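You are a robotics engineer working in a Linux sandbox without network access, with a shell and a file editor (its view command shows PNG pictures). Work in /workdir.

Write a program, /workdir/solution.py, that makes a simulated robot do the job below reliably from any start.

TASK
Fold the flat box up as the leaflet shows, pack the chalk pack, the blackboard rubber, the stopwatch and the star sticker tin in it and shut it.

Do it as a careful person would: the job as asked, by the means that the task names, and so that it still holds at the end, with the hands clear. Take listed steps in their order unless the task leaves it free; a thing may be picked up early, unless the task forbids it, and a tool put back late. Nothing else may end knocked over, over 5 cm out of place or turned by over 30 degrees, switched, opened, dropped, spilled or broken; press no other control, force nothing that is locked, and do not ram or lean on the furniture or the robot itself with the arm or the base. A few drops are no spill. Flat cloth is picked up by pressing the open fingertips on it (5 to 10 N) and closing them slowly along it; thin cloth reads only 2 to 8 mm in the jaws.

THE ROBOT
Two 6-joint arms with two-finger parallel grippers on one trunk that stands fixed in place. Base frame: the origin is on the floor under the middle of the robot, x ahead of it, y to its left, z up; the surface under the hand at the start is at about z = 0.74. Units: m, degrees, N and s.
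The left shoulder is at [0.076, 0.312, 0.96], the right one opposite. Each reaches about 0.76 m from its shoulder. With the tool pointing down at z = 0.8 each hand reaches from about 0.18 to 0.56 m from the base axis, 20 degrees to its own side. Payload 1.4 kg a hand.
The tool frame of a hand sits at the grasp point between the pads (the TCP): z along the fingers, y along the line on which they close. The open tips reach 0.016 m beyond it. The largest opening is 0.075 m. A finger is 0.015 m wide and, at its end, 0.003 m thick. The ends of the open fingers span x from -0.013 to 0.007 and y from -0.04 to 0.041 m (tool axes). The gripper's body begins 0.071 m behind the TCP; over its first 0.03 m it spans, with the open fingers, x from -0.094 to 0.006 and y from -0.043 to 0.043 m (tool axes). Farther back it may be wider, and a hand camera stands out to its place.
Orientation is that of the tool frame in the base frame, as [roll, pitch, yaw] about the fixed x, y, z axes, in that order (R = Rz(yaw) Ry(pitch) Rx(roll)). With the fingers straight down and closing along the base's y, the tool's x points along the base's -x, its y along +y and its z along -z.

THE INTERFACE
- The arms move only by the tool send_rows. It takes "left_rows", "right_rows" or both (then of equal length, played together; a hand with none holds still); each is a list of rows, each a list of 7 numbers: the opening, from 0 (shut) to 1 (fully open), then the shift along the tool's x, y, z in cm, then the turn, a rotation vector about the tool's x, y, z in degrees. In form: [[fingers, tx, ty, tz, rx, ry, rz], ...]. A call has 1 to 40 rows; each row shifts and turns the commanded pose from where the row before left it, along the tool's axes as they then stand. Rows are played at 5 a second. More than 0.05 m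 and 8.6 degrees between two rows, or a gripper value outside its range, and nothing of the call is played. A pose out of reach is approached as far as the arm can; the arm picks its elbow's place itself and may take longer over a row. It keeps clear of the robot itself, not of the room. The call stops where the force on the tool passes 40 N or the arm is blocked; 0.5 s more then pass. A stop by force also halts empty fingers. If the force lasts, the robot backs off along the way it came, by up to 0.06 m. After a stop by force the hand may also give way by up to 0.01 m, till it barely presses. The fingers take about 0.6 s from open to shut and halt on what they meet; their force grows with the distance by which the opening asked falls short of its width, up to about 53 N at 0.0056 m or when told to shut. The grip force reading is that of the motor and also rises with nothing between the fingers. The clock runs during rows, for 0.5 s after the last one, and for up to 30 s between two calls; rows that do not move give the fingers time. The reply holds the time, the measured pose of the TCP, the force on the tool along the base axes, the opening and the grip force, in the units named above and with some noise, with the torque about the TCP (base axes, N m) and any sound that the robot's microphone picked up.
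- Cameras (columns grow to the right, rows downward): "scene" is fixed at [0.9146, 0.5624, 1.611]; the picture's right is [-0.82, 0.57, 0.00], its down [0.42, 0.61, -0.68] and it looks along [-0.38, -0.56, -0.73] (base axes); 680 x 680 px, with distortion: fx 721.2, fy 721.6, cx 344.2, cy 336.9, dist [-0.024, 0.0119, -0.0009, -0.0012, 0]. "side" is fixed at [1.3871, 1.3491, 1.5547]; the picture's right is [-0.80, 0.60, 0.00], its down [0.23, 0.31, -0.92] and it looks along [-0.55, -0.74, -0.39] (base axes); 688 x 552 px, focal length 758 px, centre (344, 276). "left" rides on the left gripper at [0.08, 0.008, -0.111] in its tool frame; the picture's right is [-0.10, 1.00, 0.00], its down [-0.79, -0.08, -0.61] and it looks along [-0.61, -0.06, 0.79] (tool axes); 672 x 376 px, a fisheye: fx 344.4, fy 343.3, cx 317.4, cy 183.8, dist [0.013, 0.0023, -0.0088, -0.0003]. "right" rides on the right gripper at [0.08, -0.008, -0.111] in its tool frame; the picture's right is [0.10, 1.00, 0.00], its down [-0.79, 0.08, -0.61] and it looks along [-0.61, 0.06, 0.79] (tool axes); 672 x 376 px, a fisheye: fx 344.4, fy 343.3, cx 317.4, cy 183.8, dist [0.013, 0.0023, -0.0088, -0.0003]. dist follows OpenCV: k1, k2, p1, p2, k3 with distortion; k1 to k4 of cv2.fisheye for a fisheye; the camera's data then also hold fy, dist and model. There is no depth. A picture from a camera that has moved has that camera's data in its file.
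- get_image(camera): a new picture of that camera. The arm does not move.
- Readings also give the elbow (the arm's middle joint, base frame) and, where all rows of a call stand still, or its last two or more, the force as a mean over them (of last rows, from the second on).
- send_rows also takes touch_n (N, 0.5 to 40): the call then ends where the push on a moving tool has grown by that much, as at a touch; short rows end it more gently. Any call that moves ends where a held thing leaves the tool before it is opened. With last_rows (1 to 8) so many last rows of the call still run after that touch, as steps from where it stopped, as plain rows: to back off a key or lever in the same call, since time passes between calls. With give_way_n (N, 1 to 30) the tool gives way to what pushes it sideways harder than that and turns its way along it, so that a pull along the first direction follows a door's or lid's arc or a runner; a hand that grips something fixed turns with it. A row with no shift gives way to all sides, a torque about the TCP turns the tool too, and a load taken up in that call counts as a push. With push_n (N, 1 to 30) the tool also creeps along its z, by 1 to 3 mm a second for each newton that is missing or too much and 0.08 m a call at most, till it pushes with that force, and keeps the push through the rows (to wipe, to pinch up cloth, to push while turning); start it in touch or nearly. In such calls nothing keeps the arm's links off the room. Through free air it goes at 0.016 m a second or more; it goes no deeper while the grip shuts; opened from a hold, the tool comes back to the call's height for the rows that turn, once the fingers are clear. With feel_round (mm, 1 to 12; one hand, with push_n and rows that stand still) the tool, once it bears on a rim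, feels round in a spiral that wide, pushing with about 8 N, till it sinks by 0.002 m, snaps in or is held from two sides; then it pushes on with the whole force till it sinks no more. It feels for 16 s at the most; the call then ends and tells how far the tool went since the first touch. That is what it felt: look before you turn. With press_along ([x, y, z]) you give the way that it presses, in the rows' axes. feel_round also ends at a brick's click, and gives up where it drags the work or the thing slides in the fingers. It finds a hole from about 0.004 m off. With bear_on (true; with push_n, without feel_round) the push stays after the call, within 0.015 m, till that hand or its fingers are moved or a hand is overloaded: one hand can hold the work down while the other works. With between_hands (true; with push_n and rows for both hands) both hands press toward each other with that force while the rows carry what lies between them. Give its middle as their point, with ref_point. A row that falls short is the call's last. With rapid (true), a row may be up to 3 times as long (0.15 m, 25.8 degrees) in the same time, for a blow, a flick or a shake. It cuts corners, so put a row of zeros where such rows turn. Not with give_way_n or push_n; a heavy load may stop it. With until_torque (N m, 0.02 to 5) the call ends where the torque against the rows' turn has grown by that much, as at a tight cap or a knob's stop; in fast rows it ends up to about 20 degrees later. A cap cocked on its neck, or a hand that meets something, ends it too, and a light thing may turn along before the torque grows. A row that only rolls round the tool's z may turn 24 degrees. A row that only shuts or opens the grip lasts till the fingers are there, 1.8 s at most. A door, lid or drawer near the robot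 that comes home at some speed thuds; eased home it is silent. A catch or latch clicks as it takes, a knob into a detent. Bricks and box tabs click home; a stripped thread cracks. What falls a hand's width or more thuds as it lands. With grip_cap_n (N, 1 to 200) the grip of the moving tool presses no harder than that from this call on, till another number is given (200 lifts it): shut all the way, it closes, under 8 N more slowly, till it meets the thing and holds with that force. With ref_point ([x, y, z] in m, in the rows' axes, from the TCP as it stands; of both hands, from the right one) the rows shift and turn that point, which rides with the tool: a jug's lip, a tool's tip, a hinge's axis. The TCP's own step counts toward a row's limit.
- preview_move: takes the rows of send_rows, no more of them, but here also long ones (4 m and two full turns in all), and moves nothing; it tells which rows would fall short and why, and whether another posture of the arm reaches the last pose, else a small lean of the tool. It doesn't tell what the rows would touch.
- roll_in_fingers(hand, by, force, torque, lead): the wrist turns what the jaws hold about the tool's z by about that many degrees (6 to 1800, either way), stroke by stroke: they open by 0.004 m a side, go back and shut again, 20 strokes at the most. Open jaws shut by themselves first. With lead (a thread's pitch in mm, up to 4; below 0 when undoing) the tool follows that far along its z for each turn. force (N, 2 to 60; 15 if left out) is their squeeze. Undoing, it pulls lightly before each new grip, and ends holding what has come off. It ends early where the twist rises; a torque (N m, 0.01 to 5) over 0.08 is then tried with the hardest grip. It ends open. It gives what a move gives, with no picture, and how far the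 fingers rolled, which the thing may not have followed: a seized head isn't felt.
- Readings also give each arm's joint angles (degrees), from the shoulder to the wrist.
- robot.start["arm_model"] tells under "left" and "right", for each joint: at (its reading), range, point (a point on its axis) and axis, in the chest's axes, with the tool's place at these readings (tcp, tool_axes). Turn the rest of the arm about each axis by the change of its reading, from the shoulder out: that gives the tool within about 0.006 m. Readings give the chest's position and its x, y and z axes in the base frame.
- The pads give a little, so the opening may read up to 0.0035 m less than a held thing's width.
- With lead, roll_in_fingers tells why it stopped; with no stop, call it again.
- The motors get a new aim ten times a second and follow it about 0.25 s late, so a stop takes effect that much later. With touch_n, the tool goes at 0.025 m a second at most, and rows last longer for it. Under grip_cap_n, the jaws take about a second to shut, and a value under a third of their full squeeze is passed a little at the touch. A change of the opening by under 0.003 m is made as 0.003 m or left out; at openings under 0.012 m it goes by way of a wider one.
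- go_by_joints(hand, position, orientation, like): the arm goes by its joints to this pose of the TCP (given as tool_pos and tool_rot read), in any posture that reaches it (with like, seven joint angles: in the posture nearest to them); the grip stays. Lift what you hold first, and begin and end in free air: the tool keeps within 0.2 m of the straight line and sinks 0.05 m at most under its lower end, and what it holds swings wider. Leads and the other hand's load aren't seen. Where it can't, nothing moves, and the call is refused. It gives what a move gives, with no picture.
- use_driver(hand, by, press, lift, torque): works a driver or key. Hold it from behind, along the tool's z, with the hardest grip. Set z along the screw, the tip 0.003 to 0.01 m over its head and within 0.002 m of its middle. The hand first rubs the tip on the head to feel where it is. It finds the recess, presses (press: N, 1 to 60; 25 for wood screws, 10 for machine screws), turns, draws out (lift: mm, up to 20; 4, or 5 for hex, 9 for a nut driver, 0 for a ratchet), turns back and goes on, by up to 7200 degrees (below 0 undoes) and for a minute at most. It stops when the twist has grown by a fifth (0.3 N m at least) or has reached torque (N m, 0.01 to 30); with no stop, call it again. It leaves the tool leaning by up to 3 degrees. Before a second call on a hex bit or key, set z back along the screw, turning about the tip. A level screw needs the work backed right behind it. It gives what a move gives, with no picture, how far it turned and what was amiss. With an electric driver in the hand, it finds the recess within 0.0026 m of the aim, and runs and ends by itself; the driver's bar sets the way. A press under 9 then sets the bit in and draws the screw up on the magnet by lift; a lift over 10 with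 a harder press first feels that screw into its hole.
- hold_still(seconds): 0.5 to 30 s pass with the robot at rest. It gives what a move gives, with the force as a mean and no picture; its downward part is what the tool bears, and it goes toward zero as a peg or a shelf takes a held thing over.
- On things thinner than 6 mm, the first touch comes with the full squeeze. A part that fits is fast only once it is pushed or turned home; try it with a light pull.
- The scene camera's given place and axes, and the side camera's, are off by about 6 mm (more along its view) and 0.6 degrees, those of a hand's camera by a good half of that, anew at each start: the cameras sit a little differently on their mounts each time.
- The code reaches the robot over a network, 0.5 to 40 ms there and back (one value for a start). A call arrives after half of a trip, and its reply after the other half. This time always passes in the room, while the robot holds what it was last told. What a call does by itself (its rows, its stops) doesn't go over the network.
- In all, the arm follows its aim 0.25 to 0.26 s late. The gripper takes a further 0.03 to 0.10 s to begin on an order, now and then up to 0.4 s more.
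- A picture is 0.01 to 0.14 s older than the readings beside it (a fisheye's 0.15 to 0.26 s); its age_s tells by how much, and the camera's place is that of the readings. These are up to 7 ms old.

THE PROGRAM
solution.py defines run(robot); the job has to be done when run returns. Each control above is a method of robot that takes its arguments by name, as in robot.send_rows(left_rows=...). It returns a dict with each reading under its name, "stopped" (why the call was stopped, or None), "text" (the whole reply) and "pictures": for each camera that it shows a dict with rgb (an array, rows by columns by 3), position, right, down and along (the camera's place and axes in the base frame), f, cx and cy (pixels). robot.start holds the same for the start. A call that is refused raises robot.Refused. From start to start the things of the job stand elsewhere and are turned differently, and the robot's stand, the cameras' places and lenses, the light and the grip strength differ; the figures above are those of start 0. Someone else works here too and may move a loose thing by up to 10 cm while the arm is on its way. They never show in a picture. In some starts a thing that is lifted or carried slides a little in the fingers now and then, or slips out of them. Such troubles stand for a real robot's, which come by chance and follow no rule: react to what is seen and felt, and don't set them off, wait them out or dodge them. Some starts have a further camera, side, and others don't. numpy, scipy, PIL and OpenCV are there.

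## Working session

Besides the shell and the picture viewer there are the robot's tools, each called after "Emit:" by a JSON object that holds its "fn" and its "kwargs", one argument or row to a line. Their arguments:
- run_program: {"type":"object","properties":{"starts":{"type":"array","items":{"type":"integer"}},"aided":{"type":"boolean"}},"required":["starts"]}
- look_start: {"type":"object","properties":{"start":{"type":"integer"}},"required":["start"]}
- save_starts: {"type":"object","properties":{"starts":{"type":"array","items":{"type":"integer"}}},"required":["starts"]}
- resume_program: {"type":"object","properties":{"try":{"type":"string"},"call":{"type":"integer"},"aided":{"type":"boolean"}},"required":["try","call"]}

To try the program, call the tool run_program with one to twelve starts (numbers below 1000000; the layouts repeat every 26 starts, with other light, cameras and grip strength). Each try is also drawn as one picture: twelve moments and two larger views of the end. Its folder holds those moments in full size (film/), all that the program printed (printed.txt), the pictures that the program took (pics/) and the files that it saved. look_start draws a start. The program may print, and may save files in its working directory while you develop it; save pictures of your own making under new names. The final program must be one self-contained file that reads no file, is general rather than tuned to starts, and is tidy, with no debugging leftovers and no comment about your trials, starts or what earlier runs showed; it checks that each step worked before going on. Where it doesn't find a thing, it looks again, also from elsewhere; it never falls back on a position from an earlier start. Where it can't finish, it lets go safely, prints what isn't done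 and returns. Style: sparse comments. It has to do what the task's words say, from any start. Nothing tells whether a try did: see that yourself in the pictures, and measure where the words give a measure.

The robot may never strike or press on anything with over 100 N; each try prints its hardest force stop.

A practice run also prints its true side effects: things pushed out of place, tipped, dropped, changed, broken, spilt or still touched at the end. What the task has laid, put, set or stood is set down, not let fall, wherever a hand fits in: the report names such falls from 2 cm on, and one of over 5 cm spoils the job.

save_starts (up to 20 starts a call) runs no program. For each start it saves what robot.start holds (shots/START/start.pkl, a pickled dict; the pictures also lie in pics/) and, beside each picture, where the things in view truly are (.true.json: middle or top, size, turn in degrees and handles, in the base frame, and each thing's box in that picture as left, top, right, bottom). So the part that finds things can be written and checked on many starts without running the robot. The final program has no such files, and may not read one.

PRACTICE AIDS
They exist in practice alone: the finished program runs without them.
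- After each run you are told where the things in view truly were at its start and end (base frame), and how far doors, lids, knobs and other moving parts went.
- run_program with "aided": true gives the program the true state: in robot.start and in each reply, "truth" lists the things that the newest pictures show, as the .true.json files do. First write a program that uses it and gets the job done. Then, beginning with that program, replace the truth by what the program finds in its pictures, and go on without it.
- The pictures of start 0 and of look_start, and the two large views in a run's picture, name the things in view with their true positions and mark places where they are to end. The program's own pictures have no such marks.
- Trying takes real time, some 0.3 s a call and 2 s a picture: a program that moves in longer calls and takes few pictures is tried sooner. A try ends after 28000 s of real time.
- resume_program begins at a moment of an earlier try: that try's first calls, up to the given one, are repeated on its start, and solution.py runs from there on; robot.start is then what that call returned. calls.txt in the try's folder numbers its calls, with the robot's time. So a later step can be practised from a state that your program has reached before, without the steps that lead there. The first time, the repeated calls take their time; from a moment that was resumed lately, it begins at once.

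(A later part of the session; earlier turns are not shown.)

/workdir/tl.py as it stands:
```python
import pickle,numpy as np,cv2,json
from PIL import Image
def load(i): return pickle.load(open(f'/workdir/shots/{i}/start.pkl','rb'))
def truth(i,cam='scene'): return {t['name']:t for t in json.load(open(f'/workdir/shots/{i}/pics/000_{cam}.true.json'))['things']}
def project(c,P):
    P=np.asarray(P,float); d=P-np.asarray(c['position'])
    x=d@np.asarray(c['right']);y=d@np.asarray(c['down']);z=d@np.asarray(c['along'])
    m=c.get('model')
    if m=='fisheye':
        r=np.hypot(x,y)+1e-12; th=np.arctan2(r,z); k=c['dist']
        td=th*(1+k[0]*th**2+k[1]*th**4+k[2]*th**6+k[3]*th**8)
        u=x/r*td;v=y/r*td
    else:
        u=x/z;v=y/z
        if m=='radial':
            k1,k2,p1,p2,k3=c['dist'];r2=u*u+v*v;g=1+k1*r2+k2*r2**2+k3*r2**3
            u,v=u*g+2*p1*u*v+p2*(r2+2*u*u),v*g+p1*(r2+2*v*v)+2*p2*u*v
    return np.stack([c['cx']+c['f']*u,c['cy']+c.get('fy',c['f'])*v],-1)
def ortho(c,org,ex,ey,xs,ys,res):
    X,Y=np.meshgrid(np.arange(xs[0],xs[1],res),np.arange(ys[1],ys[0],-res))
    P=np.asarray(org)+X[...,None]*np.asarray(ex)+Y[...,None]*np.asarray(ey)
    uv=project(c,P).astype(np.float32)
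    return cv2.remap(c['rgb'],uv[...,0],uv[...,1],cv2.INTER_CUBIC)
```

```bash
cd /workdir && cat lid.py main.py dev2.py x4.py
```

```text
# ---------------------------------------------------------------- back wall and lid

BACK_PLACE = (0.37, -0.125, -126)
FLAP_PLACES = {'right wing': (0.37, -0.115, -128), 'tuck': (0.37, -0.115, -128), 'left wing': (0.35, -0.1, -84)}
CREASING_PLACE = (0.345, -0.115, -94)
SHUTTING_PLACE = (0.355, -0.12, -96)
NEARLY_SHUT = 157


def swing(box):
    return box.angles['back'] + box.angles['lid']


def swung(box, angle, share=0.77):
    """The box with its lid at this angle from the table; the back wall takes a share of the change till it is upright."""
    back = min(90, box.angles['back'] + (angle - swing(box)) * share)
    return box.folded({'back': back, 'lid': angle - back})


def clear(arm, paths, stages, skip=()):
    """How far each path keeps the hand, its pads apart, from the box as it stands at each of its aims."""
    balls = Sweep(arm, [aim for path in paths for aim in path]).balls[:, ABOVE_PADS].reshape(len(paths), len(stages), -1, 3)
    return np.min([(stage.distance(balls[:, i], skip) - RADII[ABOVE_PADS]).min(1) for i, stage in enumerate(stages)], 0)


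def clamping(box, s, flip, out, first_lean, last_lean):
    """A fingertip on a wing as the lid swings over. The right hand is open, so that its other finger lands on the lid."""
    name = 'right wing' if s > 0 else 'left wing'
    shut = swung(box, NEARLY_SHUT).folded({name: 92})
    reach = shut.point((72, 182, 0), 'lid') - shut.point((114.5, 246, 0), name)

    def at(angle, wing, force=0, gap=0):
        stage = swung(box, angle).folded({name: wing})
        inward = stage.frame(name)[0][:, 2]
        z = box.R @ unit(np.r_[np.tan(np.radians([-s * out, np.interp(angle, [60, 140], [first_lean, last_lean])])), -1])
        tip = stage.point((s * 114.5, 246, s - 1.5 - gap), name) - box.R @ Y * np.interp(angle, [100, 150], [0, 0.005])
        drive = box.R @ [0, np.interp(angle, [60, 100], [0, -0.7]), np.interp(angle, [75, 100, 125, 150], [0, -2, -2, -2.5])]
        push = (inward * force + drive) * (force > 0)
        if s < 0:
            x = unit(np.cross(inward, z))
            x *= np.sign(x @ box.R @ Y) * flip
            return Aim(tip, np.column_stack([x, np.cross(z, x), z]), 0, push)
        across, width = unit(unit(reach) + Z * np.interp(angle, [60, 120], [0.25, 0])), np.linalg.norm(reach)
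        z = unit(z - (z @ across) * across)
        way = -np.sign(np.cross(across, z) @ box.R @ X)
        return Aim(tip, np.column_stack([np.cross(way * across, z), way * across, z]), width, push, (0.006, -way * width / 2, 0.0135))
    return at


class Lidder(Folder):
    def with_front_held(self, options, stages):
        return self.teamwork(options, lambda arm, worker, _: self.front_holder(arm, worker, stages))

    def raise_back(self):
        """Lift the box by its front to get a finger under the lid, and fold up the back wall with the lid."""
        box, angles = self.box, (10, 25, 40, 55, 70, 85, 100, 108, 115)

        def stage(angle):
            return box.folded({'back': min(angle, 90), 'lid': max(angle - 90, 0)})

        def plan(camera, y, toward, lean):
            R = box.R @ attitude(camera + toward, lean, toward)

            def at(where, share=1):
                x, z = np.interp(swing(where), [10, 80], [120, 105]), np.interp(swing(where), [10, 80], [-12, -5])
                force = share * np.interp(swing(where), [20, 80, 110], [1.5, 2, 3]) * where.frame('lid')[0][:, 2]
                return Aim(where.point((x, y, z), 'lid'), R, 0, force)

            under = Aim(box.point((120, y, 7)), R)
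            down = [at(box.folded({'back': back, 'lid': 13}), share) for back, share in ((90, 0.5), (70, 0.4), (50, 0), (35, 0))]
            return under.but(box.R @ X * 0.04), under, [at(stage(a)) for a in angles], down + [down[-1].but(box.R @ [0.05, 0, 0.04])]

        plans = [plan(*choice) for choice in product(range(0, 360, 90), (200, 240), (0, 25), (35, 45))]
        gaps = clear(self.right, [up for _, _, up, _ in plans], [stage(a) for a in angles])
        options = [(self.right, [parts[0], *parts[2][::2], parts[3][-1]], max(-gap, 0), parts) for parts, gap in zip(plans, gaps)]
        room, arm, (beside, under, up, down), grip = self.with_front_held(options, [stage(115)])
        yield room
        self.approach({self.left: backed(grip, 0.05), arm: beside.but(0.07 * Z)})
        take(self.left, grip)
        arm.move(beside)
        held = slack(self.left.aim)
        self.left.move(about(held, box.point((0, -86.5, 0)), box.R @ X, 8).but(0.03 * Z))
        arm.move(under)
        self.expect({'back': (40, 25), 'lid': (12, 10)})
        self.left.move(held, held.but(force=-12 * Z))
        arm.move(*up)
        self.bot.wait(8)
        arm.move(*down)
        let_go(self.left)

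    def fold_flap(self, name):
        """Take a wing or the tuck flap by its faces and bend it well over, swinging the lid where that makes room."""
        box, now, out = self.box, self.box.angles[name], PANELS[name][1]
        arm = self.left if 'left' in name else self.right
        if name == 'tuck':
            spots, along, slants, swings = [(-20, 318), (20, 318)], X, range(30, 106, 15), (-20, 0, 20)
        else:
            spots, along, slants, swings = [(117 * out[0], y) for y in (225, 250)], Y, (40, 55, 70, 90), (0, 20, 40)
        grips = []
        for spot, slant, flip in product(spots, slants, (1, -1)):
            z = -heading(slant)[:2] @ [along, out]
            grips.append(((*spot, MID), np.column_stack([np.cross(flip * Z, z), flip * Z, z])))
        options = []
        for top, change in product((136, 128, 119), swings):
            stages = [swung(box, swing(box) + change * t, 0.7).folded({name: now + (top - now) * t}) for t in np.linspace(0, 1, 6)]
            stages.append(box.folded({name: SET * top}))
            paths = [[stage.aim(*grip, name=name) for stage in stages] for grip in grips]
            for grip, path, gap in zip(grips, paths, clear(arm, paths, stages, [name])):
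                cost = 5e-5 * abs(change) + 4e-4 * (136 - top) + 2 * max(-0.001 - gap, 0)
                ends = [backed(path[i], 0.035, width=0.05) for i in (0, -1)]
                options.append((arm, path[::2] + path[5:6] + ends, cost, (grip, top, change)))
        room, _, (grip, top, change), hold = self.with_front_held(options, [swung(box, swing(box) + max(swings))])
        yield room

        def at(angle, share):
            return swung(box, swing(box) + change * share, 0.7).folded({name: angle}).aim(*grip, name=name)

        first = at(now, 0).but(width=0.05)
        self.approach({arm: backed(first, 0.035), self.other(arm): backed(hold, 0.05)})
        take(self.other(arm), hold, 6)
        self.expect({name: (now, 20), 'back': (box.angles['back'], 8), 'lid': (box.angles['lid'], 6)})
        take(arm, first)
        self.expect({name: (SET * top, 45), 'back': (box.angles['back'], 8), 'lid': (box.angles['lid'], 6)})
        arm.move(*[at(now + (top - now) * t, t) for t in np.linspace(0, 1, 16)])
        self.bot.wait(20)
        arm.move(*[at(top * (SET + (1 - SET) * t), t) for t in np.linspace(1, 0, 7)])
        let_go(arm, 40, 0.035)
        let_go(self.other(arm))

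    def crease_lid(self, top=131):
        """Push the lid well past upright and hold it there, so that it springs back less once it is shut."""
        box, start = self.box, swing(self.box)

        def plan(camera, x):
            def at(angle, force=0, gap=0):
                lean = np.interp(angle, [46, 90, 120], [25, 0, -5])
                along, inward = box.R @ rising(max(angle, 90 + lean), Y)[0], box.R @ rising(max(angle, 90 + lean), Y)[1]
                depth, off = np.interp(angle, [110, 170], [22, 55]), np.interp(angle, [90, 140], [5.5, 1]) + gap
                p = swung(box, angle, 1).point((x, 299, 0), 'lid') - (depth * along + off * inward) * MM
                return Aim(p, box.R @ attitude(camera, lean, -90), 0, force * inward)
            return at

        options = []
        for camera, x in product((0, 180), (35, 50, 70)):
            at = plan(camera, x)
            options.append((self.right, [at(start, 0, 15).but(0.04 * Z)] + [at(a) for a in np.linspace(start, top, 5)], 0, at))
        room, arm, at, hold = self.with_front_held(options, [swung(box, top - 6)])
        yield room
        self.approach({arm: at(start, 0, 15).but(0.04 * Z), self.left: backed(hold, 0.05)})
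        take(self.left, hold, 6)
        self.expect({'back': (46, 12), 'lid': (20, 10)})
        arm.move(at(start, 0, 15), *[at(a, 2) for a in np.linspace(start, top, 12)])
        self.bot.wait(25)
        self.goes['crease'] += 1
        arm.move(*[at(a, 1) for a in np.linspace(top, 80, 8)], at(70), at(65, 0, 10), at(65, 0, 10).but(0.05 * Z))
        let_go(self.left)

    def shut_lid(self):
        """Swing the lid over between two fingertips that press its wings in, then tuck its flap in and press it home."""
        box, start, plans, rooms = self.box, swing(self.box), {}, []
        wings = {arm: box.angles[f'{arm.name} wing'] for arm in self.arms}
        for arm in self.arms:
            choices = [c for c in product((1, -1), (20, 30), (0, 15, 30, 42), (0, 10, 20)) if c[3] <= c[2]]
            options = [clamping(box, -arm.side, *choice) for choice in choices]
            paths = [[at(start, wings[arm], 0, 30)] + [at(a, 92, 10) for a in np.linspace(start, NEARLY_SHUT, 6)] for at in options]
            room = margins(arm, paths, self.around)
            best = np.argmax(np.minimum(room, 0.02) - [5e-5 * sum(choice[1:]) for choice in choices])
            plans[arm] = options[best]
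            rooms.append(room[best])
        yield min(rooms)
        self.approach({arm: at(start, wings[arm]).but(box.R @ X * -arm.side * 0.035) for arm, at in plans.items()})
        angles = [a for a in (65, 72, 80, 90, 100, 110, 118, 126, 134, 142, 150, NEARLY_SHUT) if a > start]
        over = [(a, np.interp(a, [90, 120], [86, 93]), np.interp(a, [80, 120, 142, 158], [5, 8, 8, 6])) for a in angles]
        self.expect_lid_open()
        self.bot.move({arm: [at(start, wings[arm], 0, 6), at(start, wings[arm]), at(start, 80, 3), at(start, 86, 5),
                             *[at(*stage) for stage in over]] for arm, at in plans.items()}, step=0.04)
        self.left.busy = self.right.busy = True
        guess = swung(box, NEARLY_SHUT - 3).folded({'left wing': 92, 'right wing': 92, 'tuck': box.angles['tuck']})
        self.box, share, _ = track(self.glance(), guess.at(box.origin - box.R @ Y * 0.012, box.yaw), {'lid': 8, 'tuck': 10})
        self.note('nearly shut', share)
        try:
            self.tuck_in()
        finally:
            self.expect({'lid': (65, 35), 'back': (70, 25), 'tuck': (80, 15), 'left wing': (82, 12), 'right wing': (82, 12)})

    def expect_lid_open(self):
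        self.expect({'back': (55, 25), 'lid': (30, 25), **{name: (self.box.angles[name], 10) for name in FLAP_PLACES}})

    def tuck_in(self, x=-20):
        """The right hand holds the lid down while the left one, as a blade, guides the flap in behind the front wall."""
        left, right, box = self.left, self.right, self.box
        forward, start = -box.R @ Y, box.angles['lid']
        rear = np.array([0, -right.aim.at[1], TIP[2]])
        hold = Aim(right.tip(rear), right.aim.R, right.aim.width, -5 * Z, rear)
        right.move(hold.but(force=right.aim.force * [1, 1, 0] - 5 * Z))
        hold, away, left.busy = hold.but(R=turn(Z, 15) @ hold.R), slack(left.aim), False
        self.bot.move({right: [right.aim.but(force=-5 * Z), hold], left: [away, away.but(-0.025 * box.R @ X)]})

        def blade(R, y, z, force=0):
            return box.aim((x, y, z), R, 0, (0, force, 0))

        turns = [attitude(camera, lean, -90) for camera, lean in product((0, 180), (15, 10, 5, 0))]
        room = margins(left, [[blade(R, -103, 70), blade(R, -70, 70, 4), blade(R, -75, 56, 4)] for R in turns], [], Sweep(right, [hold]))
        R = turns[np.argmax(np.minimum(room, 0.015) - [0, 0.0015, 0.003, 0.0045] * 2)]
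        self.go({left: blade(R, -103, 70)})
        self.bot.move({left: [blade(R, -92, 70), blade(R, -82, 70, 2), blade(R, -71, 70, 4)],
                       right: [hold, hold.but(force=forward - 5 * Z), hold.but(force=2.5 * forward - 6 * Z)]})
        for lid, y, z in ((68, -72, 67), (75, -73, 61), (82, -75, 56)):
            down = hold.but(-0.042 * np.radians(lid - start) * Z, force=2.5 * forward - np.interp(lid - start, [0, 8], [6, 13]) * Z)
            self.bot.move({left: [blade(R, y, z, 4)], right: [down]})
        away = slack(left.aim)
        self.bot.move({left: [away, away.but(0.012 * forward + 0.005 * Z)], right: [down.but(force=-12 * Z)]})
        top = box.aim((x, -57, 53), attitude(180 * (R[0, 0] < 0)), 0, -15 * Z)
        left.move(away.but(0.012 * forward + 0.04 * Z), slack(top).but(0.04 * Z))
        bear(left, top)
        right.move(*lift_off(right))
        self.bot.wait(10)
        left.move(*lift_off(left))

    def lid_flaps(self):
        self.achieve('folding up the back wall', self.raise_back, lambda now: now['back'] + now['lid'] > 42, BACK_PLACE)
        for name, place in FLAP_PLACES.items():
            self.achieve(f'folding in the {name}', lambda: self.fold_flap(name), lambda now: now[name] > 63, place)

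    def close(self):
        self.achieve('creasing the lid', self.crease_lid, lambda now: self.goes['crease'], CREASING_PLACE)
        self.achieve('shutting the lid', self.shut_lid, lambda now: now['back'] + now['lid'] > 174, SHUTTING_PLACE)


# ---------------------------------------------------------------- the job


def do_job(job):
    stages = {'finding the flat box': job.survey, 'folding its walls': job.walls, 'folding its lid': job.lid_flaps,
              'packing it': job.pack, 'shutting it': job.close}
    for i, stage in enumerate(stages.values()):
        try:
            stage()
        except (GiveUp, Again, job.bot.robot.Refused) as reason:
            print(f'Stuck at: {reason}. Not done: {", ".join(list(stages)[i:])}.')
            break
    else:
        print('The box is folded, packed and shut.')
    job.withdraw()
    if job.tray_home:
        print('Not done: putting the tray back.')


def run(robot):
    do_job(Packer(robot))

import pickle,os,sys,time,traceback
SHORT={'left side':'Ls','right side':'Rs','left front ear':'LF','right front ear':'RF','left back ear':'LB','right back ear':'RB','front':'F','inner':'I','back':'B','lid':'lid','tuck':'tk','left wing':'Lw','right wing':'Rw'}
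LONG={'front':'front wall','top':'wall top','inner':'inner wall','back':'back wall','tuck':'lid flap','left wing':'left lid wing','right wing':'right lid wing'}
I=lambda v:'('+','.join('%d'%round(x) for x in v)+')'
class Proxy:
    def __init__(s,robot): s.robot,s.start,s.Refused,s.n,s.truth,s.fresh,s.t=robot,robot.start,robot.Refused,0,{},set(),0;s.take(robot.start)
    def take(s,r):
        s.t=r.get('time_s',s.t)
        if r.get('truth'): s.fresh={x['name'] for x in r['truth']};s.truth.update({x['name']:x for x in r['truth']})
    def __getattr__(s,k):
        def f(**kw):
            s.n+=1;t0=time.time();r=getattr(s.robot,k)(**kw);TIMES[k]+=time.time()-t0;s.take(r)
            for c,p in r.get('pictures',{}).items(): p['n']=s.n
            if k in('send_rows','hold_still') and JOB[0] and JOB[0].table and kw.get('seconds',9)>2: say('  .',arms=[a for a in JOB[0].arms if a.name+'_rows' in kw or a.busy],reply=r)
            return r
        return f
TIMES=Counter();T0=time.time();JOB=[None];VERBOSE=False;LOG=[];STATES={};SEEN=set()
def true_box(P):
    t=P.truth;fb=t['flat box'];yaw=fb['yaw']
    if {'flat box back wall','flat box front wall'}<=P.fresh:
        d=np.array(t['flat box back wall']['pivot'])-t['flat box front wall']['pivot'];yaw=np.degrees(np.arctan2(d[1],d[0]))-90
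    a={k:t['flat box '+LONG.get(k,k)]['now'] for k in NAMES if 'flat box '+LONG.get(k,k) in t};a['inner']=a['top']=(a.get('inner',0)+a.get('top',0))/2
    return Box([*fb['centre'][:2],.74],yaw).folded(a)
def say(tag,arms=(),reply=None,show=None):
    job=JOB[0];P=job.bot.robot;b=job.box;out=f'{tag} #{P.n} t{P.t:.0f}'
    if 'flat box' in P.truth:
        T=true_box(P);out+=f" d{I(b.local(T.origin)[:2])}{wrap(T.yaw-b.yaw):+.0f}"+(f" tilt{P.truth['flat box']['tilt']}" if P.truth['flat box']['tilt']>1 else '')
        for k in SHORT:
            fresh='flat box '+LONG.get(k,k) in P.fresh
            if reply is not None:
                if fresh and abs(T.angles[k]-b.angles[k])>3: out+=f' {SHORT[k]}={T.angles[k]:.0f}'
            elif k in(show or()) or fresh and abs(T.angles[k]-b.angles[k])>3.5: out+=f" {SHORT[k]}={b.angles[k]:.0f}/{T.angles[k]:.0f}{'' if fresh else '?'}"
    else: out+=' '+I([*b.origin[:2]*1000,b.yaw])+''.join(f' {SHORT[k]}={b.angles[k]:.0f}' for k in show or())
    if reply is not None:
        old=job.bot.reply;job.bot.reply=reply
        if ' I=' in out or ' F=' in out: out+=' T%.0f'%P.truth.get('flat box wall top',{}).get('now',-1)
        for h in arms: out+=f" |{h.name[0]} {I(b.local(h.tip(h.aim.at)))} F{I(b.R.T@h.read('ft_force'))} w{1000*h.width:.0f}"
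        job.bot.reply=old
        out+=''.join(' '+l[:60] for l in reply['text'].split('\n') if 'click' in l or 'thud' in l or 'stopped' in l)
    if reply is not None: out=re.sub(r' (LF|RF|Ls|Rs)=(8[7-9]|9[0-5])| t\d+','',out).replace('stopped in row','STOP')
    if reply is None or VERBOSE: print(out)
    else: MOVES.append(out)
MOVES=[];_print=print
def print(*a,**k):
    _print(*a,**k);MOVES.append(' '.join(map(str,a)))
def snapshot(job):
    d={k:v for k,v in vars(job).items() if k not in('bot','arms','left','right','lenses','scene','table')}
    d['tray']=job.tray and(job.tray.origin,job.tray.yaw)
    return pickle.dumps(plain(dict(job=d,arms=[{k:v for k,v in vars(a).items() if k!='bot'} for a in job.arms],n=job.bot.robot.n)))
def plain(x):
    if isinstance(x,Box): return ('Box',x.origin,x.yaw,x.angles)
    if isinstance(x,Aim): return ('Aim',vars(x))
    if isinstance(x,Thing): return ('Thing',[k for k,v in THINGS().items() if v.colour is x.colour][0],x.origin,x.yaw)
    if isinstance(x,dict): return {k:plain(v) for k,v in x.items()}
    if isinstance(x,list): return [plain(v) for v in x]
    return x
THINGS=lambda:{'tray':TRAY,**globals().get('ITEMS',{})}
def rich(x):
    if isinstance(x,tuple) and x and isinstance(x[0],str):
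        return Box(*x[1:]) if x[0]=='Box' else Aim(**x[1]) if x[0]=='Aim' else THINGS()[x[1]].at(*x[2:]) if x[0]=='Thing' else x
    if isinstance(x,dict): return {k:rich(v) for k,v in x.items()}
    if isinstance(x,list): return [rich(v) for v in x]
    return x
LASTROWS=[0]
def instrument(cls):
    rows=Bot.rows
    def rows2(s,p): LASTROWS[0]=rows(s,p);return LASTROWS[0]
    Bot.rows=rows2
    look,survey,achieve,trk=cls.look,cls.survey,cls.achieve,track
    def track2(views,box,doubts):
        r=trk(views,box,doubts);track2.last=f'v{len(views)} s{r[1]:.2f}'
        P=JOB[0].bot.robot
        LOG.append(dict(n=P.n,views=[(v.lens,v.pose) for v in views],prior=plain(box),doubts=dict(doubts),truth='flat box' in P.truth and plain(true_box(P)),fresh=set(P.fresh)));return r
    globals()['track']=track2
    def look2(s,*a,**k):
        d=s.doubts;r=look(s,*a,**k);say('  look '+track2.last,show=d);STATES[s.bot.robot.n]=snapshot(s);return r
    def survey2(s):
        survey(s);say('survey '+I([*s.box.origin[:2]*1000,s.box.yaw]));STATES[s.bot.robot.n]=snapshot(s)
    def achieve2(s,what,*a,**k):
        if not a[1](s.box.angles): print(what,'at',I([*s.box.origin[:2]*1000,s.box.yaw]))
        return achieve(s,what,*a,**k)
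    cls.look,cls.survey,cls.achieve=look2,survey2,achieve2
    def note(s,*w):
        if isinstance(w[0],Short):
            k=min(int(n) for n in re.findall(r'fall short\D*(\d+)',str(w[0])))-1;row=LASTROWS[0][min(k,len(LASTROWS[0])-1)]
            w=(re.sub(r'would fall short|the arm would|; short.*','',str(w[0])),[(I(np.degrees(v[1]['q'])),round(1000*Sweep(a,[v[1]['aim']]).room[0]),round(1000*Sweep(a,[v[1]['aim']]).gap_to(Sweep(s.other(a),[s.other(a).aim]))[0])) for a,v in row.items()],[I(np.degrees(a.q)) for a in s.arms])
        if 0: w=(re.sub(r'row \d+.*?\(|; no clear.*|; another.*','',str(w[0])),'gap',float(Sweep(s.left,[s.left.aim]).gap_to(Sweep(s.right,[s.right.aim]))[0]),'room',[round(1000*Sweep(a,[a.aim]).room[0]) for a in s.arms],[I(np.degrees(a.q)) for a in s.arms])
        if w[0] in globals().get('ITEMS',()) and len(w)==2: return MOVES.append('    %s %.2f'%w)
        if w[0] in('left','right'): return MOVES.append('    '+' '.join(str(round(1000*x) if isinstance(x,(float,np.floating)) else x) for x in w))
        note0(s,*w)
    cls.note=note
    note0=lambda s,*w:print('   ',*[round(1000*x) if isinstance(x,(float,np.floating)) else str(x)[:200] for x in w])
def begin(robot,cls,run=None,call=None):
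    instrument(cls);P=Proxy(robot)
    if run:
        import glob;d=pickle.load(open(glob.glob(f'/workdir/runs/{run}*/state.pkl')[0],'rb'));st=rich(pickle.loads(d['states'][call]));STATES.update({k:v for k,v in d['states'].items() if k<=call})
        P.n=call;first=robot.start if 'left_tool_pos' in robot.start else P.hold_still(seconds=.5)
        P.start=dict(first,pictures=d['pictures']);job=cls(P);vars(job).update(st['job']);job.tray=TRAY.at(*st['job']['tray']);job.scene.pose=d['scene']
        job.table=Table.__new__(Table);vars(job.table).update(d['table'])
        for a,v in zip(job.arms,st['arms']): vars(a).update(v)
    else: job=cls(P)
    JOB[0]=job;return job
def finish(job,pics=True):
    print('real s',round(time.time()-T0),{k:round(v) for k,v in TIMES.items()},'cpu',round(time.process_time()))
    open('moves.txt','w').write('\n'.join(MOVES))
    pickle.dump(dict(states=STATES,pictures=job.bot.robot.start['pictures'],scene=job.scene.pose,table=job.table and vars(job.table)),open('state.pkl','wb'))
    if pics:
        for e in LOG: e['views']=[({k:v for k,v in l.items() if k!='rgb'},cv2.imencode('.png',l['rgb'])[1],p) for l,p in e['views']]
        pickle.dump(LOG,open('log.pkl','wb'))
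def err():
    e=sys.exc_info()[1]
    return repr(e) if isinstance(e,GiveUp) else '\n'.join(l for l in traceback.format_exc().split('\n') if '^^' not in l and '~~' not in l)[-500:]
def run(robot):
    job=begin(robot,Packer)
    try: do_job(job)
    except Exception: print(err())
    finally: finish(job)
```

```bash
cd /workdir && cat pack.py mock2.py sc.py
```

```text
# ---------------------------------------------------------------- the things to pack


def is_green(rgb):
    return (rgb[..., 1] > 1.2 * rgb[..., 0]) & (rgb[..., 1] > rgb[..., 2]) & (rgb[..., 1] > 30)


def is_red(rgb):
    return ((rgb[..., 0] > 1.7 * rgb[..., 1]) | (rgb[..., 0] > 2.4 * rgb[..., 2] + 15)) & (rgb[..., 0] > 45)


def is_tan(rgb):
    return (rgb[..., 0] > 1.25 * rgb[..., 2]) & (rgb[..., 0] > 45) & ~is_red(rgb)


def is_white(rgb):
    return (rgb.min(-1) > 0.84 * rgb.max(-1)) & (rgb.max(-1) > 130)


def against_others(is_own):
    def colour(view):
        return np.where(is_own(view.soft), 1.0, -1.0 * np.any([test(view.soft) for test in (is_blue, is_green, is_red, is_tan)], 0))
    return colour


ITEMS = {
    'star sticker tin': Thing((50, 50, 19), against_others(is_red), is_round=True),
    'stopwatch': Thing((50, 50, 18), against_others(is_white), is_round=True, colour_from=17),
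    'blackboard rubber': Thing((90, 42, 21), against_others(is_tan), colour_from=5),
    'chalk pack': Thing((88, 48, 20), against_others(is_green)),
}
SLOTS = dict(zip(ITEMS, [(55, 35), (54, -27), (-37, 36), (-37, -28)]))
PACKING_PLACE = (0.34, -0.105, -88)
TRAY_FLOOR = 0.004
LEANS = np.array([-20, -10, 0, 10, 19, 28, 36, 44])
LIFT, STAND_OFF = 0.066 * Z, 0.068
PAD = np.array([-0.003, 0, 0.0075])


def crown_of(watch, views):
    """The stopwatch's hand points at its crown, which the fingers have to spare."""
    angles = np.arange(0, 360, 6)
    points = watch.origin + 0.018 * Z + np.array([heading(a) for a in angles])[:, None] * np.arange(7, 19)[:, None] * MM
    dials = [sample(view.rgb[..., 1], view.project(points)).mean(1) for view in views]
    return angles[sum(np.nan_to_num(dial / np.median(dial)) for dial in dials).argmin()]


def riding(thing, old, new):
    turned = new.yaw - old.yaw
    return thing.at(new.origin + turn(Z, turned) @ (thing.origin - old.origin), thing.yaw + turned)


def grasps(arm, thing, twists, play, obstacles):
    """For each lean, the grip across the thing that leaves most room, and that room."""
    cameras = [thing.yaw + twist + flip for twist in twists for flip in (0, 180)]
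    aims = [Aim(thing.origin + (12.5 + 0.08 * abs(lean)) * MM * Z, attitude(camera, lean, camera), (thing.size[1] + play) * MM, at=PAD)
            for lean in LEANS for camera in cameras]
    room = margins(arm, [[aim, aim.but(LIFT), backed(aim, STAND_OFF * (play > 10))] for aim in aims], obstacles).reshape(len(LEANS), -1)
    return [aims[i * len(cameras) + k] for i, k in enumerate(room.argmax(1))], room.max(1)


def rim_grips(tray):
    grips = []
    for side, along, flip, lean in product(range(4), range(-80, 81, 40), (90, -90), (-15, 0, 15, 30, 42)):
        spot = turn(Z, 90 * side) @ [tray.size[side % 2] / 2 - 2, along, TRAY_FLOOR / MM]
        camera = tray.yaw + 90 * side + flip
        grips.append(Aim(tray.point(spot), attitude(camera, lean, camera), 0.026, at=TIP + X * np.interp(lean, [-9, 9], [-0.007, 0.007])))
    return grips


class Packer(Lidder):
    def __init__(self, robot):
        super().__init__(robot)
        self.loose, self.packed, self.tray_home = {}, {}, None

    def floor_under(self, p):
        if (np.abs(self.box.local(p)[:2]) < [100, 85]).all():
            return TABLE + 0.003
        return TABLE + TRAY_FLOOR * (self.tray.distance(p * [1, 1, 0] + (TABLE + 0.006) * Z) == 0)

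    def spot(self, name, views, near, radius, least=0.43):
        """The item as the views show it, if they do."""
        thing, score = ITEMS[name].at(near.origin * [1, 1, 0] + (TABLE + TRAY_FLOOR) * Z, near.yaw).found(views, radius)
        self.note(name, score)
        if score > least:
            return thing.at([*thing.origin[:2], self.floor_under(thing.origin)], crown_of(thing, views) if name == 'stopwatch' else thing.yaw)

    def take_stock(self, wanted):
        """Find the tray and what is still to be packed; look from elsewhere till the wanted item is among it."""
        self.stand_aside(self.tray.outline())
        view = self.scene_view()
        self.tray = self.tray.found([view], 0.12, 40)[0]
        self.loose = {name: thing for name in ITEMS if name not in self.packed for thing in [self.spot(name, [view], self.tray, 0.3)] if thing}
        for attempt in range(6 * bool(wanted)):
            if wanted in self.loose:
                return
            arm, near = self.arms[attempt % 2], (self.tray, self.box)[attempt // 2 % 2]
            with suppress(Again):
                for aim in self.viewpoints(arm, self.tray.at(near.origin, near.yaw).outline())[:1]:
                    self.go({arm: aim})
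                    thing = self.spot(wanted, [self.hand_view(arm)], near, 0.2)
                    self.loose.update({wanted: thing} if thing else {})
        if wanted and wanted not in self.loose:
            raise GiveUp(f'finding the {wanted}')

    def slot(self, name):
        return ITEMS[name].at(self.box.point((*SLOTS[name], 3)), self.box.yaw)

    def puts(self, arm, name):
        twists = range(0, 180, 20) if ITEMS[name].is_round else [0]
        return grasps(arm, self.slot(name), twists, 7, [Grown(thing, -0.008) for thing in [self.box, *self.packed.values()]])

    def picks(self, arm, name, loose):
        twists = range(-40, 41, 20) if name == 'stopwatch' else range(0, 180, 20) if ITEMS[name].is_round else [0]
        others = [thing for other, thing in {**loose, **self.packed}.items() if other != name]
        return grasps(arm, loose[name], twists, 20, [self.table] + [Grown(thing, -0.008) for thing in [self.box, *others]])

    def transfer(self, name, loose, puts):
        """The best way to take the item to its slot: its room, the arm, the grip and the put."""
        options = []
        for arm, (ends, end_room) in puts.items():
            starts, room = self.picks(arm, name, loose)
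            room = np.minimum(room, end_room)
            i = np.argmax(np.minimum(room, 0.02) - 2e-4 * np.abs(LEANS))
            options.append((room[i], arm, starts[i], ends[i]))
        return max(options, key=lambda option: option[0])

    def tray_path(self, goal):
        """The best way to slide the tray to the goal by its rim: its room, the arm and the path."""
        stages = [between(self.tray, goal, t) for t in np.linspace(0, 1, 5)]
        grips, options = rim_grips(self.tray), []
        for arm in self.arms:
            ends = np.array([[inverse(arm.side, aim.tcp, aim.R)[1] for aim in (grip, carried(grip, self.tray, goal))] for grip in grips])
            own = [grips[i] for i in np.argsort(-ends.min(1))[:30]]
            paths = [[carried(grip, self.tray, stage) for stage in stages] for grip in own]
            room = margins(arm, [path + [path[0].but(0.04 * Z), path[-1].but(0.04 * Z)] for path in paths], [self.box, self.table])
            room = np.min([room] + [Sweep(arm, own).gap_from(thing) + 0.006 for thing in self.loose.values()], 0)
            i = np.argmax(np.minimum(room, 0.02) - [2e-4 * lean_of(grip) for grip in own])
            options.append((room[i], arm, paths[i]))
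        return max(options, key=lambda option: option[0])

    def tray_fits(self, goal):
        outlines = np.array([between(self.tray, goal, t).outline() for t in (0, 0.25, 0.5, 0.75, 1)])
        gaps = self.box.distance(outlines).min(1)
        return (self.table.support(goal.origin) > 0.075 and self.table.distance(outlines[-1]).min() > 0.01
                and outlines[..., 0].min() > 0.18 and gaps[-1] > 0.025 and gaps.min() > min(gaps[0] - 0.004, 0.015))

    def handier_tray(self, wanted):
        """A place for the tray from which the wanted item, and as many others as may be, can be packed."""
        names = sorted(self.loose, key=lambda name: name != wanted)
        puts = {name: {arm: self.puts(arm, name) for arm in self.arms} for name in names}
        puts = {name: {arm: put for arm, put in own.items() if put[1].max() > 0} for name, own in puts.items()}
        moves = self.chance.uniform(-1, 1, (3000, 3)) * [0.25, 0.25, 90]
        effort = np.linalg.norm(moves / [0.25, 0.25, 110], axis=1)
        best, tried = (-np.inf, None), 0
        for i in np.argsort(effort):
            goal = self.tray.at(self.tray.origin + [*moves[i, :2], 0], self.tray.yaw + moves[i, 2])
            loose = {name: riding(thing, self.tray, goal) for name, thing in self.loose.items()}
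            nearness = min(max(np.hypot(*(thing.origin - [0.06, 0.3 * arm.side, 0])[:2]) for thing in loose.values()) for arm in self.arms)
            if best[0] > 0.014 * len(names) - 0.01 * effort[i] or tried > 120:
                break
            if nearness < 0.61 and self.tray_fits(goal):
                tried += 1
                rooms = np.array([self.transfer(name, loose, puts[name])[0] if puts[name] else -1 for name in names])
                score = np.clip(rooms, -0.004, 0.014).sum() + 3 * min(rooms[0] - 0.006, 0) - 0.01 * effort[i]
                if score > best[0]:
                    best = max(best, (score + 3 * min(self.tray_path(goal)[0] - 0.008, 0), goal), key=lambda b: b[0])
        return best[1]

    def slide_tray(self, goal):
        room, arm, path = self.tray_path(goal)
        self.note('tray', room, *(goal.origin - self.tray.origin)[:2], (goal.yaw - self.tray.yaw) / 1000)
        self.go({arm: path[0].but(0.04 * Z)}, *self.loose.values())
        before, self.tray = self.tray, self.tray.found([self.scene_view(), self.hand_view(arm)], 0.12, 40)[0]
        if np.linalg.norm(before.outline() - self.tray.outline(), axis=1).max() > 0.012 or room < -0.008:
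            raise Again('the tray is not to be had this way')
        self.tray_home = self.tray_home or self.tray
        grip = carried(path[0], before, self.tray).but(force=-3 * Z)
        arm.move(slack(grip).but(0.02 * Z))
        take(arm, grip)
        path = [carried(grip.but(width=0), self.tray, between(self.tray, goal, t)) for t in np.linspace(0, 1, 9)]
        self.tray = goal
        arm.follow(*path, path[-1], path[-1], step=0.012, degrees=4, most=6)
        arm.relax()
        arm.aim = arm.aim.but(p=arm.tip(arm.aim.at))
        let_go(arm, 24, 0.05)

    def holds(self, arm, name):
        return arm.width > 0.7 * ITEMS[name].size[1] * MM

    def pick_up(self, arm, name, pick):
        """Check with the hand's camera that the item is still there, and close gently on it."""
        before, thing = self.loose[name], self.spot(name, [self.hand_view(arm)], self.loose[name], 0.12, 0.3)
        turned = 0 if before.is_round or not thing else wrap(thing.yaw - before.yaw, 180)
        if not thing or np.linalg.norm(thing.origin - before.origin) > 0.025 or abs(turned) > 15:
            raise Again(f'the {name} has moved')
        pick = carried(pick, before, thing.at(thing.origin, before.yaw + turned))
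        arm.move(backed(pick, 0.045))
        arm.move(pick, pick, step=0.012)
        pick = pick.but(width=0)
        arm.move(*[pick] * 8, grip_cap_n=12)
        if not self.holds(arm, name):
            raise Again('the fingers are empty')
        arm.load = (thing.outline() - pick.tcp) @ pick.R
        return pick

    def carry_low(self, arm, goal, others):
        """Keep the load just clear of the walls and over the table, in case it slips."""
        start, line = arm.aim, joint_line(arm, arm.aim, goal)
        shares, aside = np.linspace(0, 1, len(line)), unit(np.cross(goal.p - start.p, Z))
        other = Sweep(self.other(arm), [self.other(arm).aim])
        for up, out, late in product((0, 0.025, 0.06, 0.1), (0, 0.03, -0.03, 0.07, -0.07, 0.11, -0.11), (1, 2, 0.6)):
            path = [goal.but(p=start.p + (goal.p - start.p) * t + (up * Z + out * aside) * np.sin(np.pi * t ** late), R=aim.R)
                    for t, aim in zip(shares, line)]
            room = margins(arm, [[aim] for aim in path], [self.box, *self.around, *others], other)
            if room.min() > min(0.012, room[0] - 0.003, room[-1] - 0.003):
                return arm.move(*path, step=0.03)
        self.go({arm: goal}, *others)

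    def set_down(self, arm, put):
        held = put.but(width=0)
        arm.move(held.but(0.015 * Z), step=0.015)
        arm.move(held, held.but(force=-2 * Z), step=0.006)
        width = arm.width / MM
        arm.load = arm.load[:0]
        arm.move(*widths(held, width - 2, width + 4, *[width + 9] * 3), put.but(0.025 * Z, width=(width + 9) * MM), step=0.012)
        arm.move(arm.aim.but(p=put.p + LIFT), grip_cap_n=200)
        return width

    def pack_item(self, name):
        puts = {arm: self.puts(arm, name) for arm in self.arms}
        yield np.sort(puts[self.left if self.tray.origin[1] > -0.1 else self.right][1])[-3]
        self.take_stock(name)
        room, arm, pick, put = self.transfer(name, self.loose, puts)
        if room < 0.005 and self.floor_under(self.loose[name].origin) == TABLE + TRAY_FLOOR and self.goes['tray'] < 4:
            self.goes['tray'] += 1
            goal = self.handier_tray(name)
            if goal:
                return self.slide_tray(goal)
        if room < -0.008:
            raise Again(f'no room to take the {name}')
        self.note(name, room, lean_of(pick) / 1000)
        others = [self.loose[other] for other in self.loose if other != name]
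        self.go({arm: backed(pick, STAND_OFF), self.other(arm): parking(self.other(arm))[0]}, *self.loose.values())
        pick = self.pick_up(arm, name, pick)
        try:
            arm.move(pick.but(0.02 * Z), pick.but(LIFT), step=0.012)
            self.carry_low(arm, put.but(LIFT, width=0), others)
            self.confirm({arm: arm.aim}, *others)
            if self.set_down(arm, put) > 0.7 * ITEMS[name].size[1]:
                self.packed[name] = self.slot(name)
        except Again:
            if len(arm.load) and self.holds(arm, name):
                arm.move(arm.aim.but(p=[*arm.aim.p[:2], max(arm.aim.p[2], pick.p[2] + LIFT[2])]), persist=1)
                self.carry_low(arm, pick.but(LIFT), others)
                self.set_down(arm, pick)
            raise
        finally:
            arm.load = arm.load[:0]

    def return_tray(self):
        for _ in range(5 * bool(self.tray_home)):
            try:
                self.take_stock(None)
                home = self.tray_home
                if np.linalg.norm(home.origin - self.tray.origin) < 0.02 and abs(wrap(home.yaw - self.tray.yaw)) < 10:
                    self.tray_home = None
                    break
                goals = [between(self.tray, home, t) for t in (1, 0.8, 0.6, 0.4)]
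                self.slide_tray(next((goal for goal in goals if self.tray_path(goal)[0] > -0.002), home))
            except Again as reason:
                self.note(reason)
                self.free_hands()

    def pack(self):
        for name in ITEMS:
            self.achieve(f'packing the {name}', lambda: self.pack_item(name), lambda _: name in self.packed, PACKING_PLACE, 7)
        self.return_tray()

    def withdraw(self):
        with suppress(GiveUp, Again):
            self.free_hands()
            self.return_tray()
        with suppress(Again):
            self.go({arm: parking(arm)[0] for arm in self.arms})
"""kinematic dry run over layouts: mock2.py 'method names' starts..."""
import sys,os,time,pickle,traceback
from tl import load,truth
from multiprocessing import Pool
src=''.join(open(f'/workdir/{f}.py').read() for f in('core','plan','sight','job','fold','lid','pack') if os.path.exists(f'/workdir/{f}.py'));exec(src)
I=lambda v:'('+','.join('%d'%round(x) for x in v)+')'
def track(v,box,d): return box,1,{}
def rpy(a): return Rotation.from_euler('xyz',a,degrees=True).as_matrix()
class Mock:
    class Refused(Exception): pass
    least=.0025
    def __init__(s,n):
        s.start=load(n);s.st={h:[np.array(s.start[h+'_tool_pos']),rpy(s.start[h+'_tool_rot']),1] for h in('left','right')};s.t=0;s.n=0
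    def reply(s):
        r=dict(s.start);s.n+=1
        for h,(p,R,g) in s.st.items():
            r[h+'_tool_pos']=p.tolist();r[h+'_tool_rot']=Rotation.from_matrix(R).as_euler('xyz',degrees=True).tolist();r[h+'_grip_width']=max(g*.075,s.least)
        return r
    def play(s,kw,real):
        for h in s.st:
            p,R,g=s.st[h]
            for i,row in enumerate(kw.get(h+'_rows',[])):
                row=np.array(row);assert np.linalg.norm(row[1:4])<=5 and np.linalg.norm(row[4:])<=8.6,row
                p=p+R@row[1:4]/100;R=R@spin(np.radians(row[4:]));g=row[0]
                q,m=inverse(1 if h=='left' else -1,p,R)
                if not real and (m<-19 or np.minimum(q-LOW,HIGH-q).min()<-.035): return f'{h} hand would fall short: row {i+1} {np.degrees(q).round()}'
            if real: s.st[h]=[p,R,g]
        return ''
    def send_rows(s,**kw): s.play(kw,True);return s.reply()
    def hold_still(s,seconds): return s.reply()
    def preview_move(s,**kw): s.n+=1;return dict(text=s.play(kw,False),stopped=None)
def layout(n):
    f=f'/workdir/v/lay{n}.pkl'
    if not os.path.exists(f):
        v=View(load(n)['pictures']['scene']);fb=truth(n)['flat box'];box=Box([*fb['centre'][:2],.74],fb['yaw']);b=search(v,box,.05,range(-4,5))[1]
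        Q=turn(Z,box.yaw-b.yaw);v.pose=box.origin+Q@(v.pose[0]-b.origin),Q@v.pose[1];resect(v,box,SCENE_DOUBT,(8,5,3));vs=[v]
        P=load(n)['pictures'];vs+=[View(P['side'])] if n in(4,6,8,11,13,22,25) else []
        tr=TRAY.at((.5,.1,.74),0).found(vs,.55)[0];tb=Table(vs,box,tr)
        pickle.dump((box.origin,box.yaw,tr.origin,tr.yaw,vars(tb)),open(f,'wb'))
    o,y,tf,ty,tv=pickle.load(open(f,'rb'));tb=Table.__new__(Table);vars(tb).update(tv);return Box(o,y),TRAY.at(tf,ty),tb
def make(n):
    Base=globals().get('Packer') or globals().get('Lidder') or Folder
    class J(Base):
        out='';evals=0
        def look(s,doubts=(),**k):
            if 'lid' in s.doubts and s.box.angles['lid']==65: s.box=s.box.folded({'lid':90,'back':90})
        def glance(s): return []
        def confirm(s,*a): pass
        def carry_low(s,*a):
            go=s.go;s.go=lambda *b:(setattr(s,'out',s.out+'HIGH'),go(*b));Base.carry_low(s,*a);del s.go
        def take_stock(s,w):
            s.stand_aside(s.tray.outline());s.loose={k:riding(t,s.tray0,s.tray) for k,t in s.items.items() if k not in s.packed}
        def spot(s,name,*a): return s.loose[name]
        def scene_view(s): pass
        def hand_view(s,a): pass
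        def holds(s,*a): return True
        def set_down(s,*a): Base.set_down(s,*a);return 50
        def note(s,*w):
            if w[0]=='tray' or w[0] in ITEMS: s.out+=' '+w[0][0]+I(1000*np.array(w[1:]))
            if len(w)==1 and 'nearly' not in str(w[0]): s.out+=f' !{str(w[0])[:50]}'
        def room_at(s,*a): s.evals+=1;return Base.room_at(s,*a)
        def carry(s,g): s.out+='c';Base.carry(s,g)
        def drag(s,g): s.out+='d';Base.drag(s,g)
        def achieve(s,what,step,*a,**k):
            def step2():
                for r in step(): s.last=r;yield r
            s.bot.robot.least=.008 if 'lock' in what else .0025;s.out+=' |'+''.join(x[0] for x in what.split()[-3:] if x not in('the','in','up'));s.last=-9;o=s.box
            try: Base.achieve(s,what,step2,*a,**k)
            finally: s.out+=(f' {1000*s.last:.0f}' if s.last>-9 else '')+(I([*s.box.origin[:2]*1000,s.box.yaw]) if np.linalg.norm(o.origin-s.box.origin)>.001 else '')
    j=J(Mock(n));j.box,j.tray,j.table=layout(n);j.go({a:parking(a)[1] for a in j.arms});Thing.found=lambda s,*a:(s,1);T={}
    for c in('side','left','right','scene'):
        with suppress(Exception): T.update(truth(n,c))
    j.tray0=j.tray;j.items={k:t.at([*T[k]['centre'][:2],.744],T[k]['yaw']+90*(k=='stopwatch')) for k,t in ITEMS.items()};return j
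WALLS={**dict.fromkeys(FRONT+('left side','right side','left back ear','right back ear'),90)}
def walled(j): j.box=Box([.383,-.155,.74],-132).folded(WALLS)
def lidded(j): j.box=Box([.35,-.1,.74],-84).folded({**WALLS,'back':41,'lid':13,'left wing':72,'right wing':76,'tuck':72})
def rich(x):
    if isinstance(x,tuple) and x and isinstance(x[0],str):
        return Box(*x[1:]) if x[0]=='Box' else Aim(**x[1]) if x[0]=='Aim' else {'tray':TRAY,**ITEMS}[x[1]].at(*x[2:]) if x[0]=='Thing' else x
    if isinstance(x,dict): return {k:rich(v) for k,v in x.items()}
    if isinstance(x,list): return [rich(v) for v in x]
    return x
def state(j,run,call):
    d=pickle.load(open(f'/workdir/runs/{run}/state.pkl','rb'));st=rich(pickle.loads(d['states'][call]));vars(j).update(st['job']);j.tray=TRAY.at(*st['job']['tray']);vars(j.table).update(d['table'])
    for a,v in zip(j.arms,st['arms']): vars(a).update(v);j.bot.robot.st[a.name]=[*a.command,a.aim.width/.075]
    j.bot.reply=j.bot.robot.reply()
def one(n):
    t0=time.time();j=make(n)
    try: exec(sys.argv[1],dict(globals(),j=j,n=n))
    except (GiveUp,Again) as e: j.out+=f' GIVEUP {e}'
    except Exception: j.out+=traceback.format_exc()[-400:]
    return f'{n}:{j.out} [{j.bot.robot.n}c {j.evals}e {time.time()-t0:.0f}s]'
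if __name__=='__main__':
    with Pool(2) as p:
        for r in p.imap(one,[int(a) for a in sys.argv[2:]] or range(26)): print(r,flush=True)
import sys;keys=sys.argv[1:];sys.argv=['','']
from mock2 import *
LID={**WALLS,'back':41,'lid':13};S={'left side':94,'right side':92};E={f'{a} {b} ear':-40 for a in('left','right') for b in('front','back')}
F={'left front ear':82,'right front ear':82};B={'left back ear':90,'right back ear':90}
ST={'lift':({},lambda j:j.lift_blank()),'rs':({'left side':21,'right side':47},lambda j:j.fold_side('right side')),'ls':({'left side':21,'right side':92},lambda j:j.fold_side('left side')),
'rf':({**S,**E},lambda j:j.fold_ear('right front ear',140)),'lf':({**S,**E,'right front ear':82},lambda j:j.fold_ear('left front ear',140)),
'rf2':({**S,**E,'right front ear':55},lambda j:j.fold_ear('right front ear',140)),'lf2':({**S,**E,'right front ear':82,'left front ear':55},lambda j:j.fold_ear('left front ear',140)),
'rb':({**S,**E,**F},lambda j:j.fold_ear('right back ear',153)),'lb':({**S,**E,**F,'right back ear':90},lambda j:j.fold_ear('left back ear',153)),
'sf':({**S,**F,**B},lambda j:j.start_front()),'ff':({**S,**F,**B,'front':21},lambda j:j.fold_front()),
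'back':(WALLS,lambda j:j.raise_back()),'rw':(LID,lambda j:j.fold_flap('right wing')),'tk':({**LID,'right wing':76},lambda j:j.fold_flap('tuck')),'lw':({**LID,'tuck':72,'right wing':76},lambda j:j.fold_flap('left wing')),
'cr':({**LID,'left wing':72,'right wing':76,'tuck':72},lambda j:j.crease_lid()),'sh':({**LID,'back':46,'lid':20,'left wing':72,'right wing':76,'tuck':72},lambda j:j.shut_lid())}
def f(k):
    j=make(6);j.tray=TRAY.at((.9,.9,.74),0);j.table.inset[:]=1;j.table.clearance[:]=1;out=k+'\n';a,st=ST[k]
    for yaw in((-70,-85,-100,-115,-130) if k in'lw cr sh'.split() else (-120,-132,-144,-156)):
        out+=f'{yaw:5}'
        for x in((.32,.36,.40) if k in'lw cr sh'.split() else (.35,.39,.43)):
            out+=' |'
            for y in(-.08,-.12,-.16,-.2):
                j.box=Box([x,y,.74],yaw).folded(a);out+=f'{1000*next(st(j)):4.0f}'
        out+='\n'
    return out
with Pool(2) as p: print(*p.map(f,keys),sep='')
```

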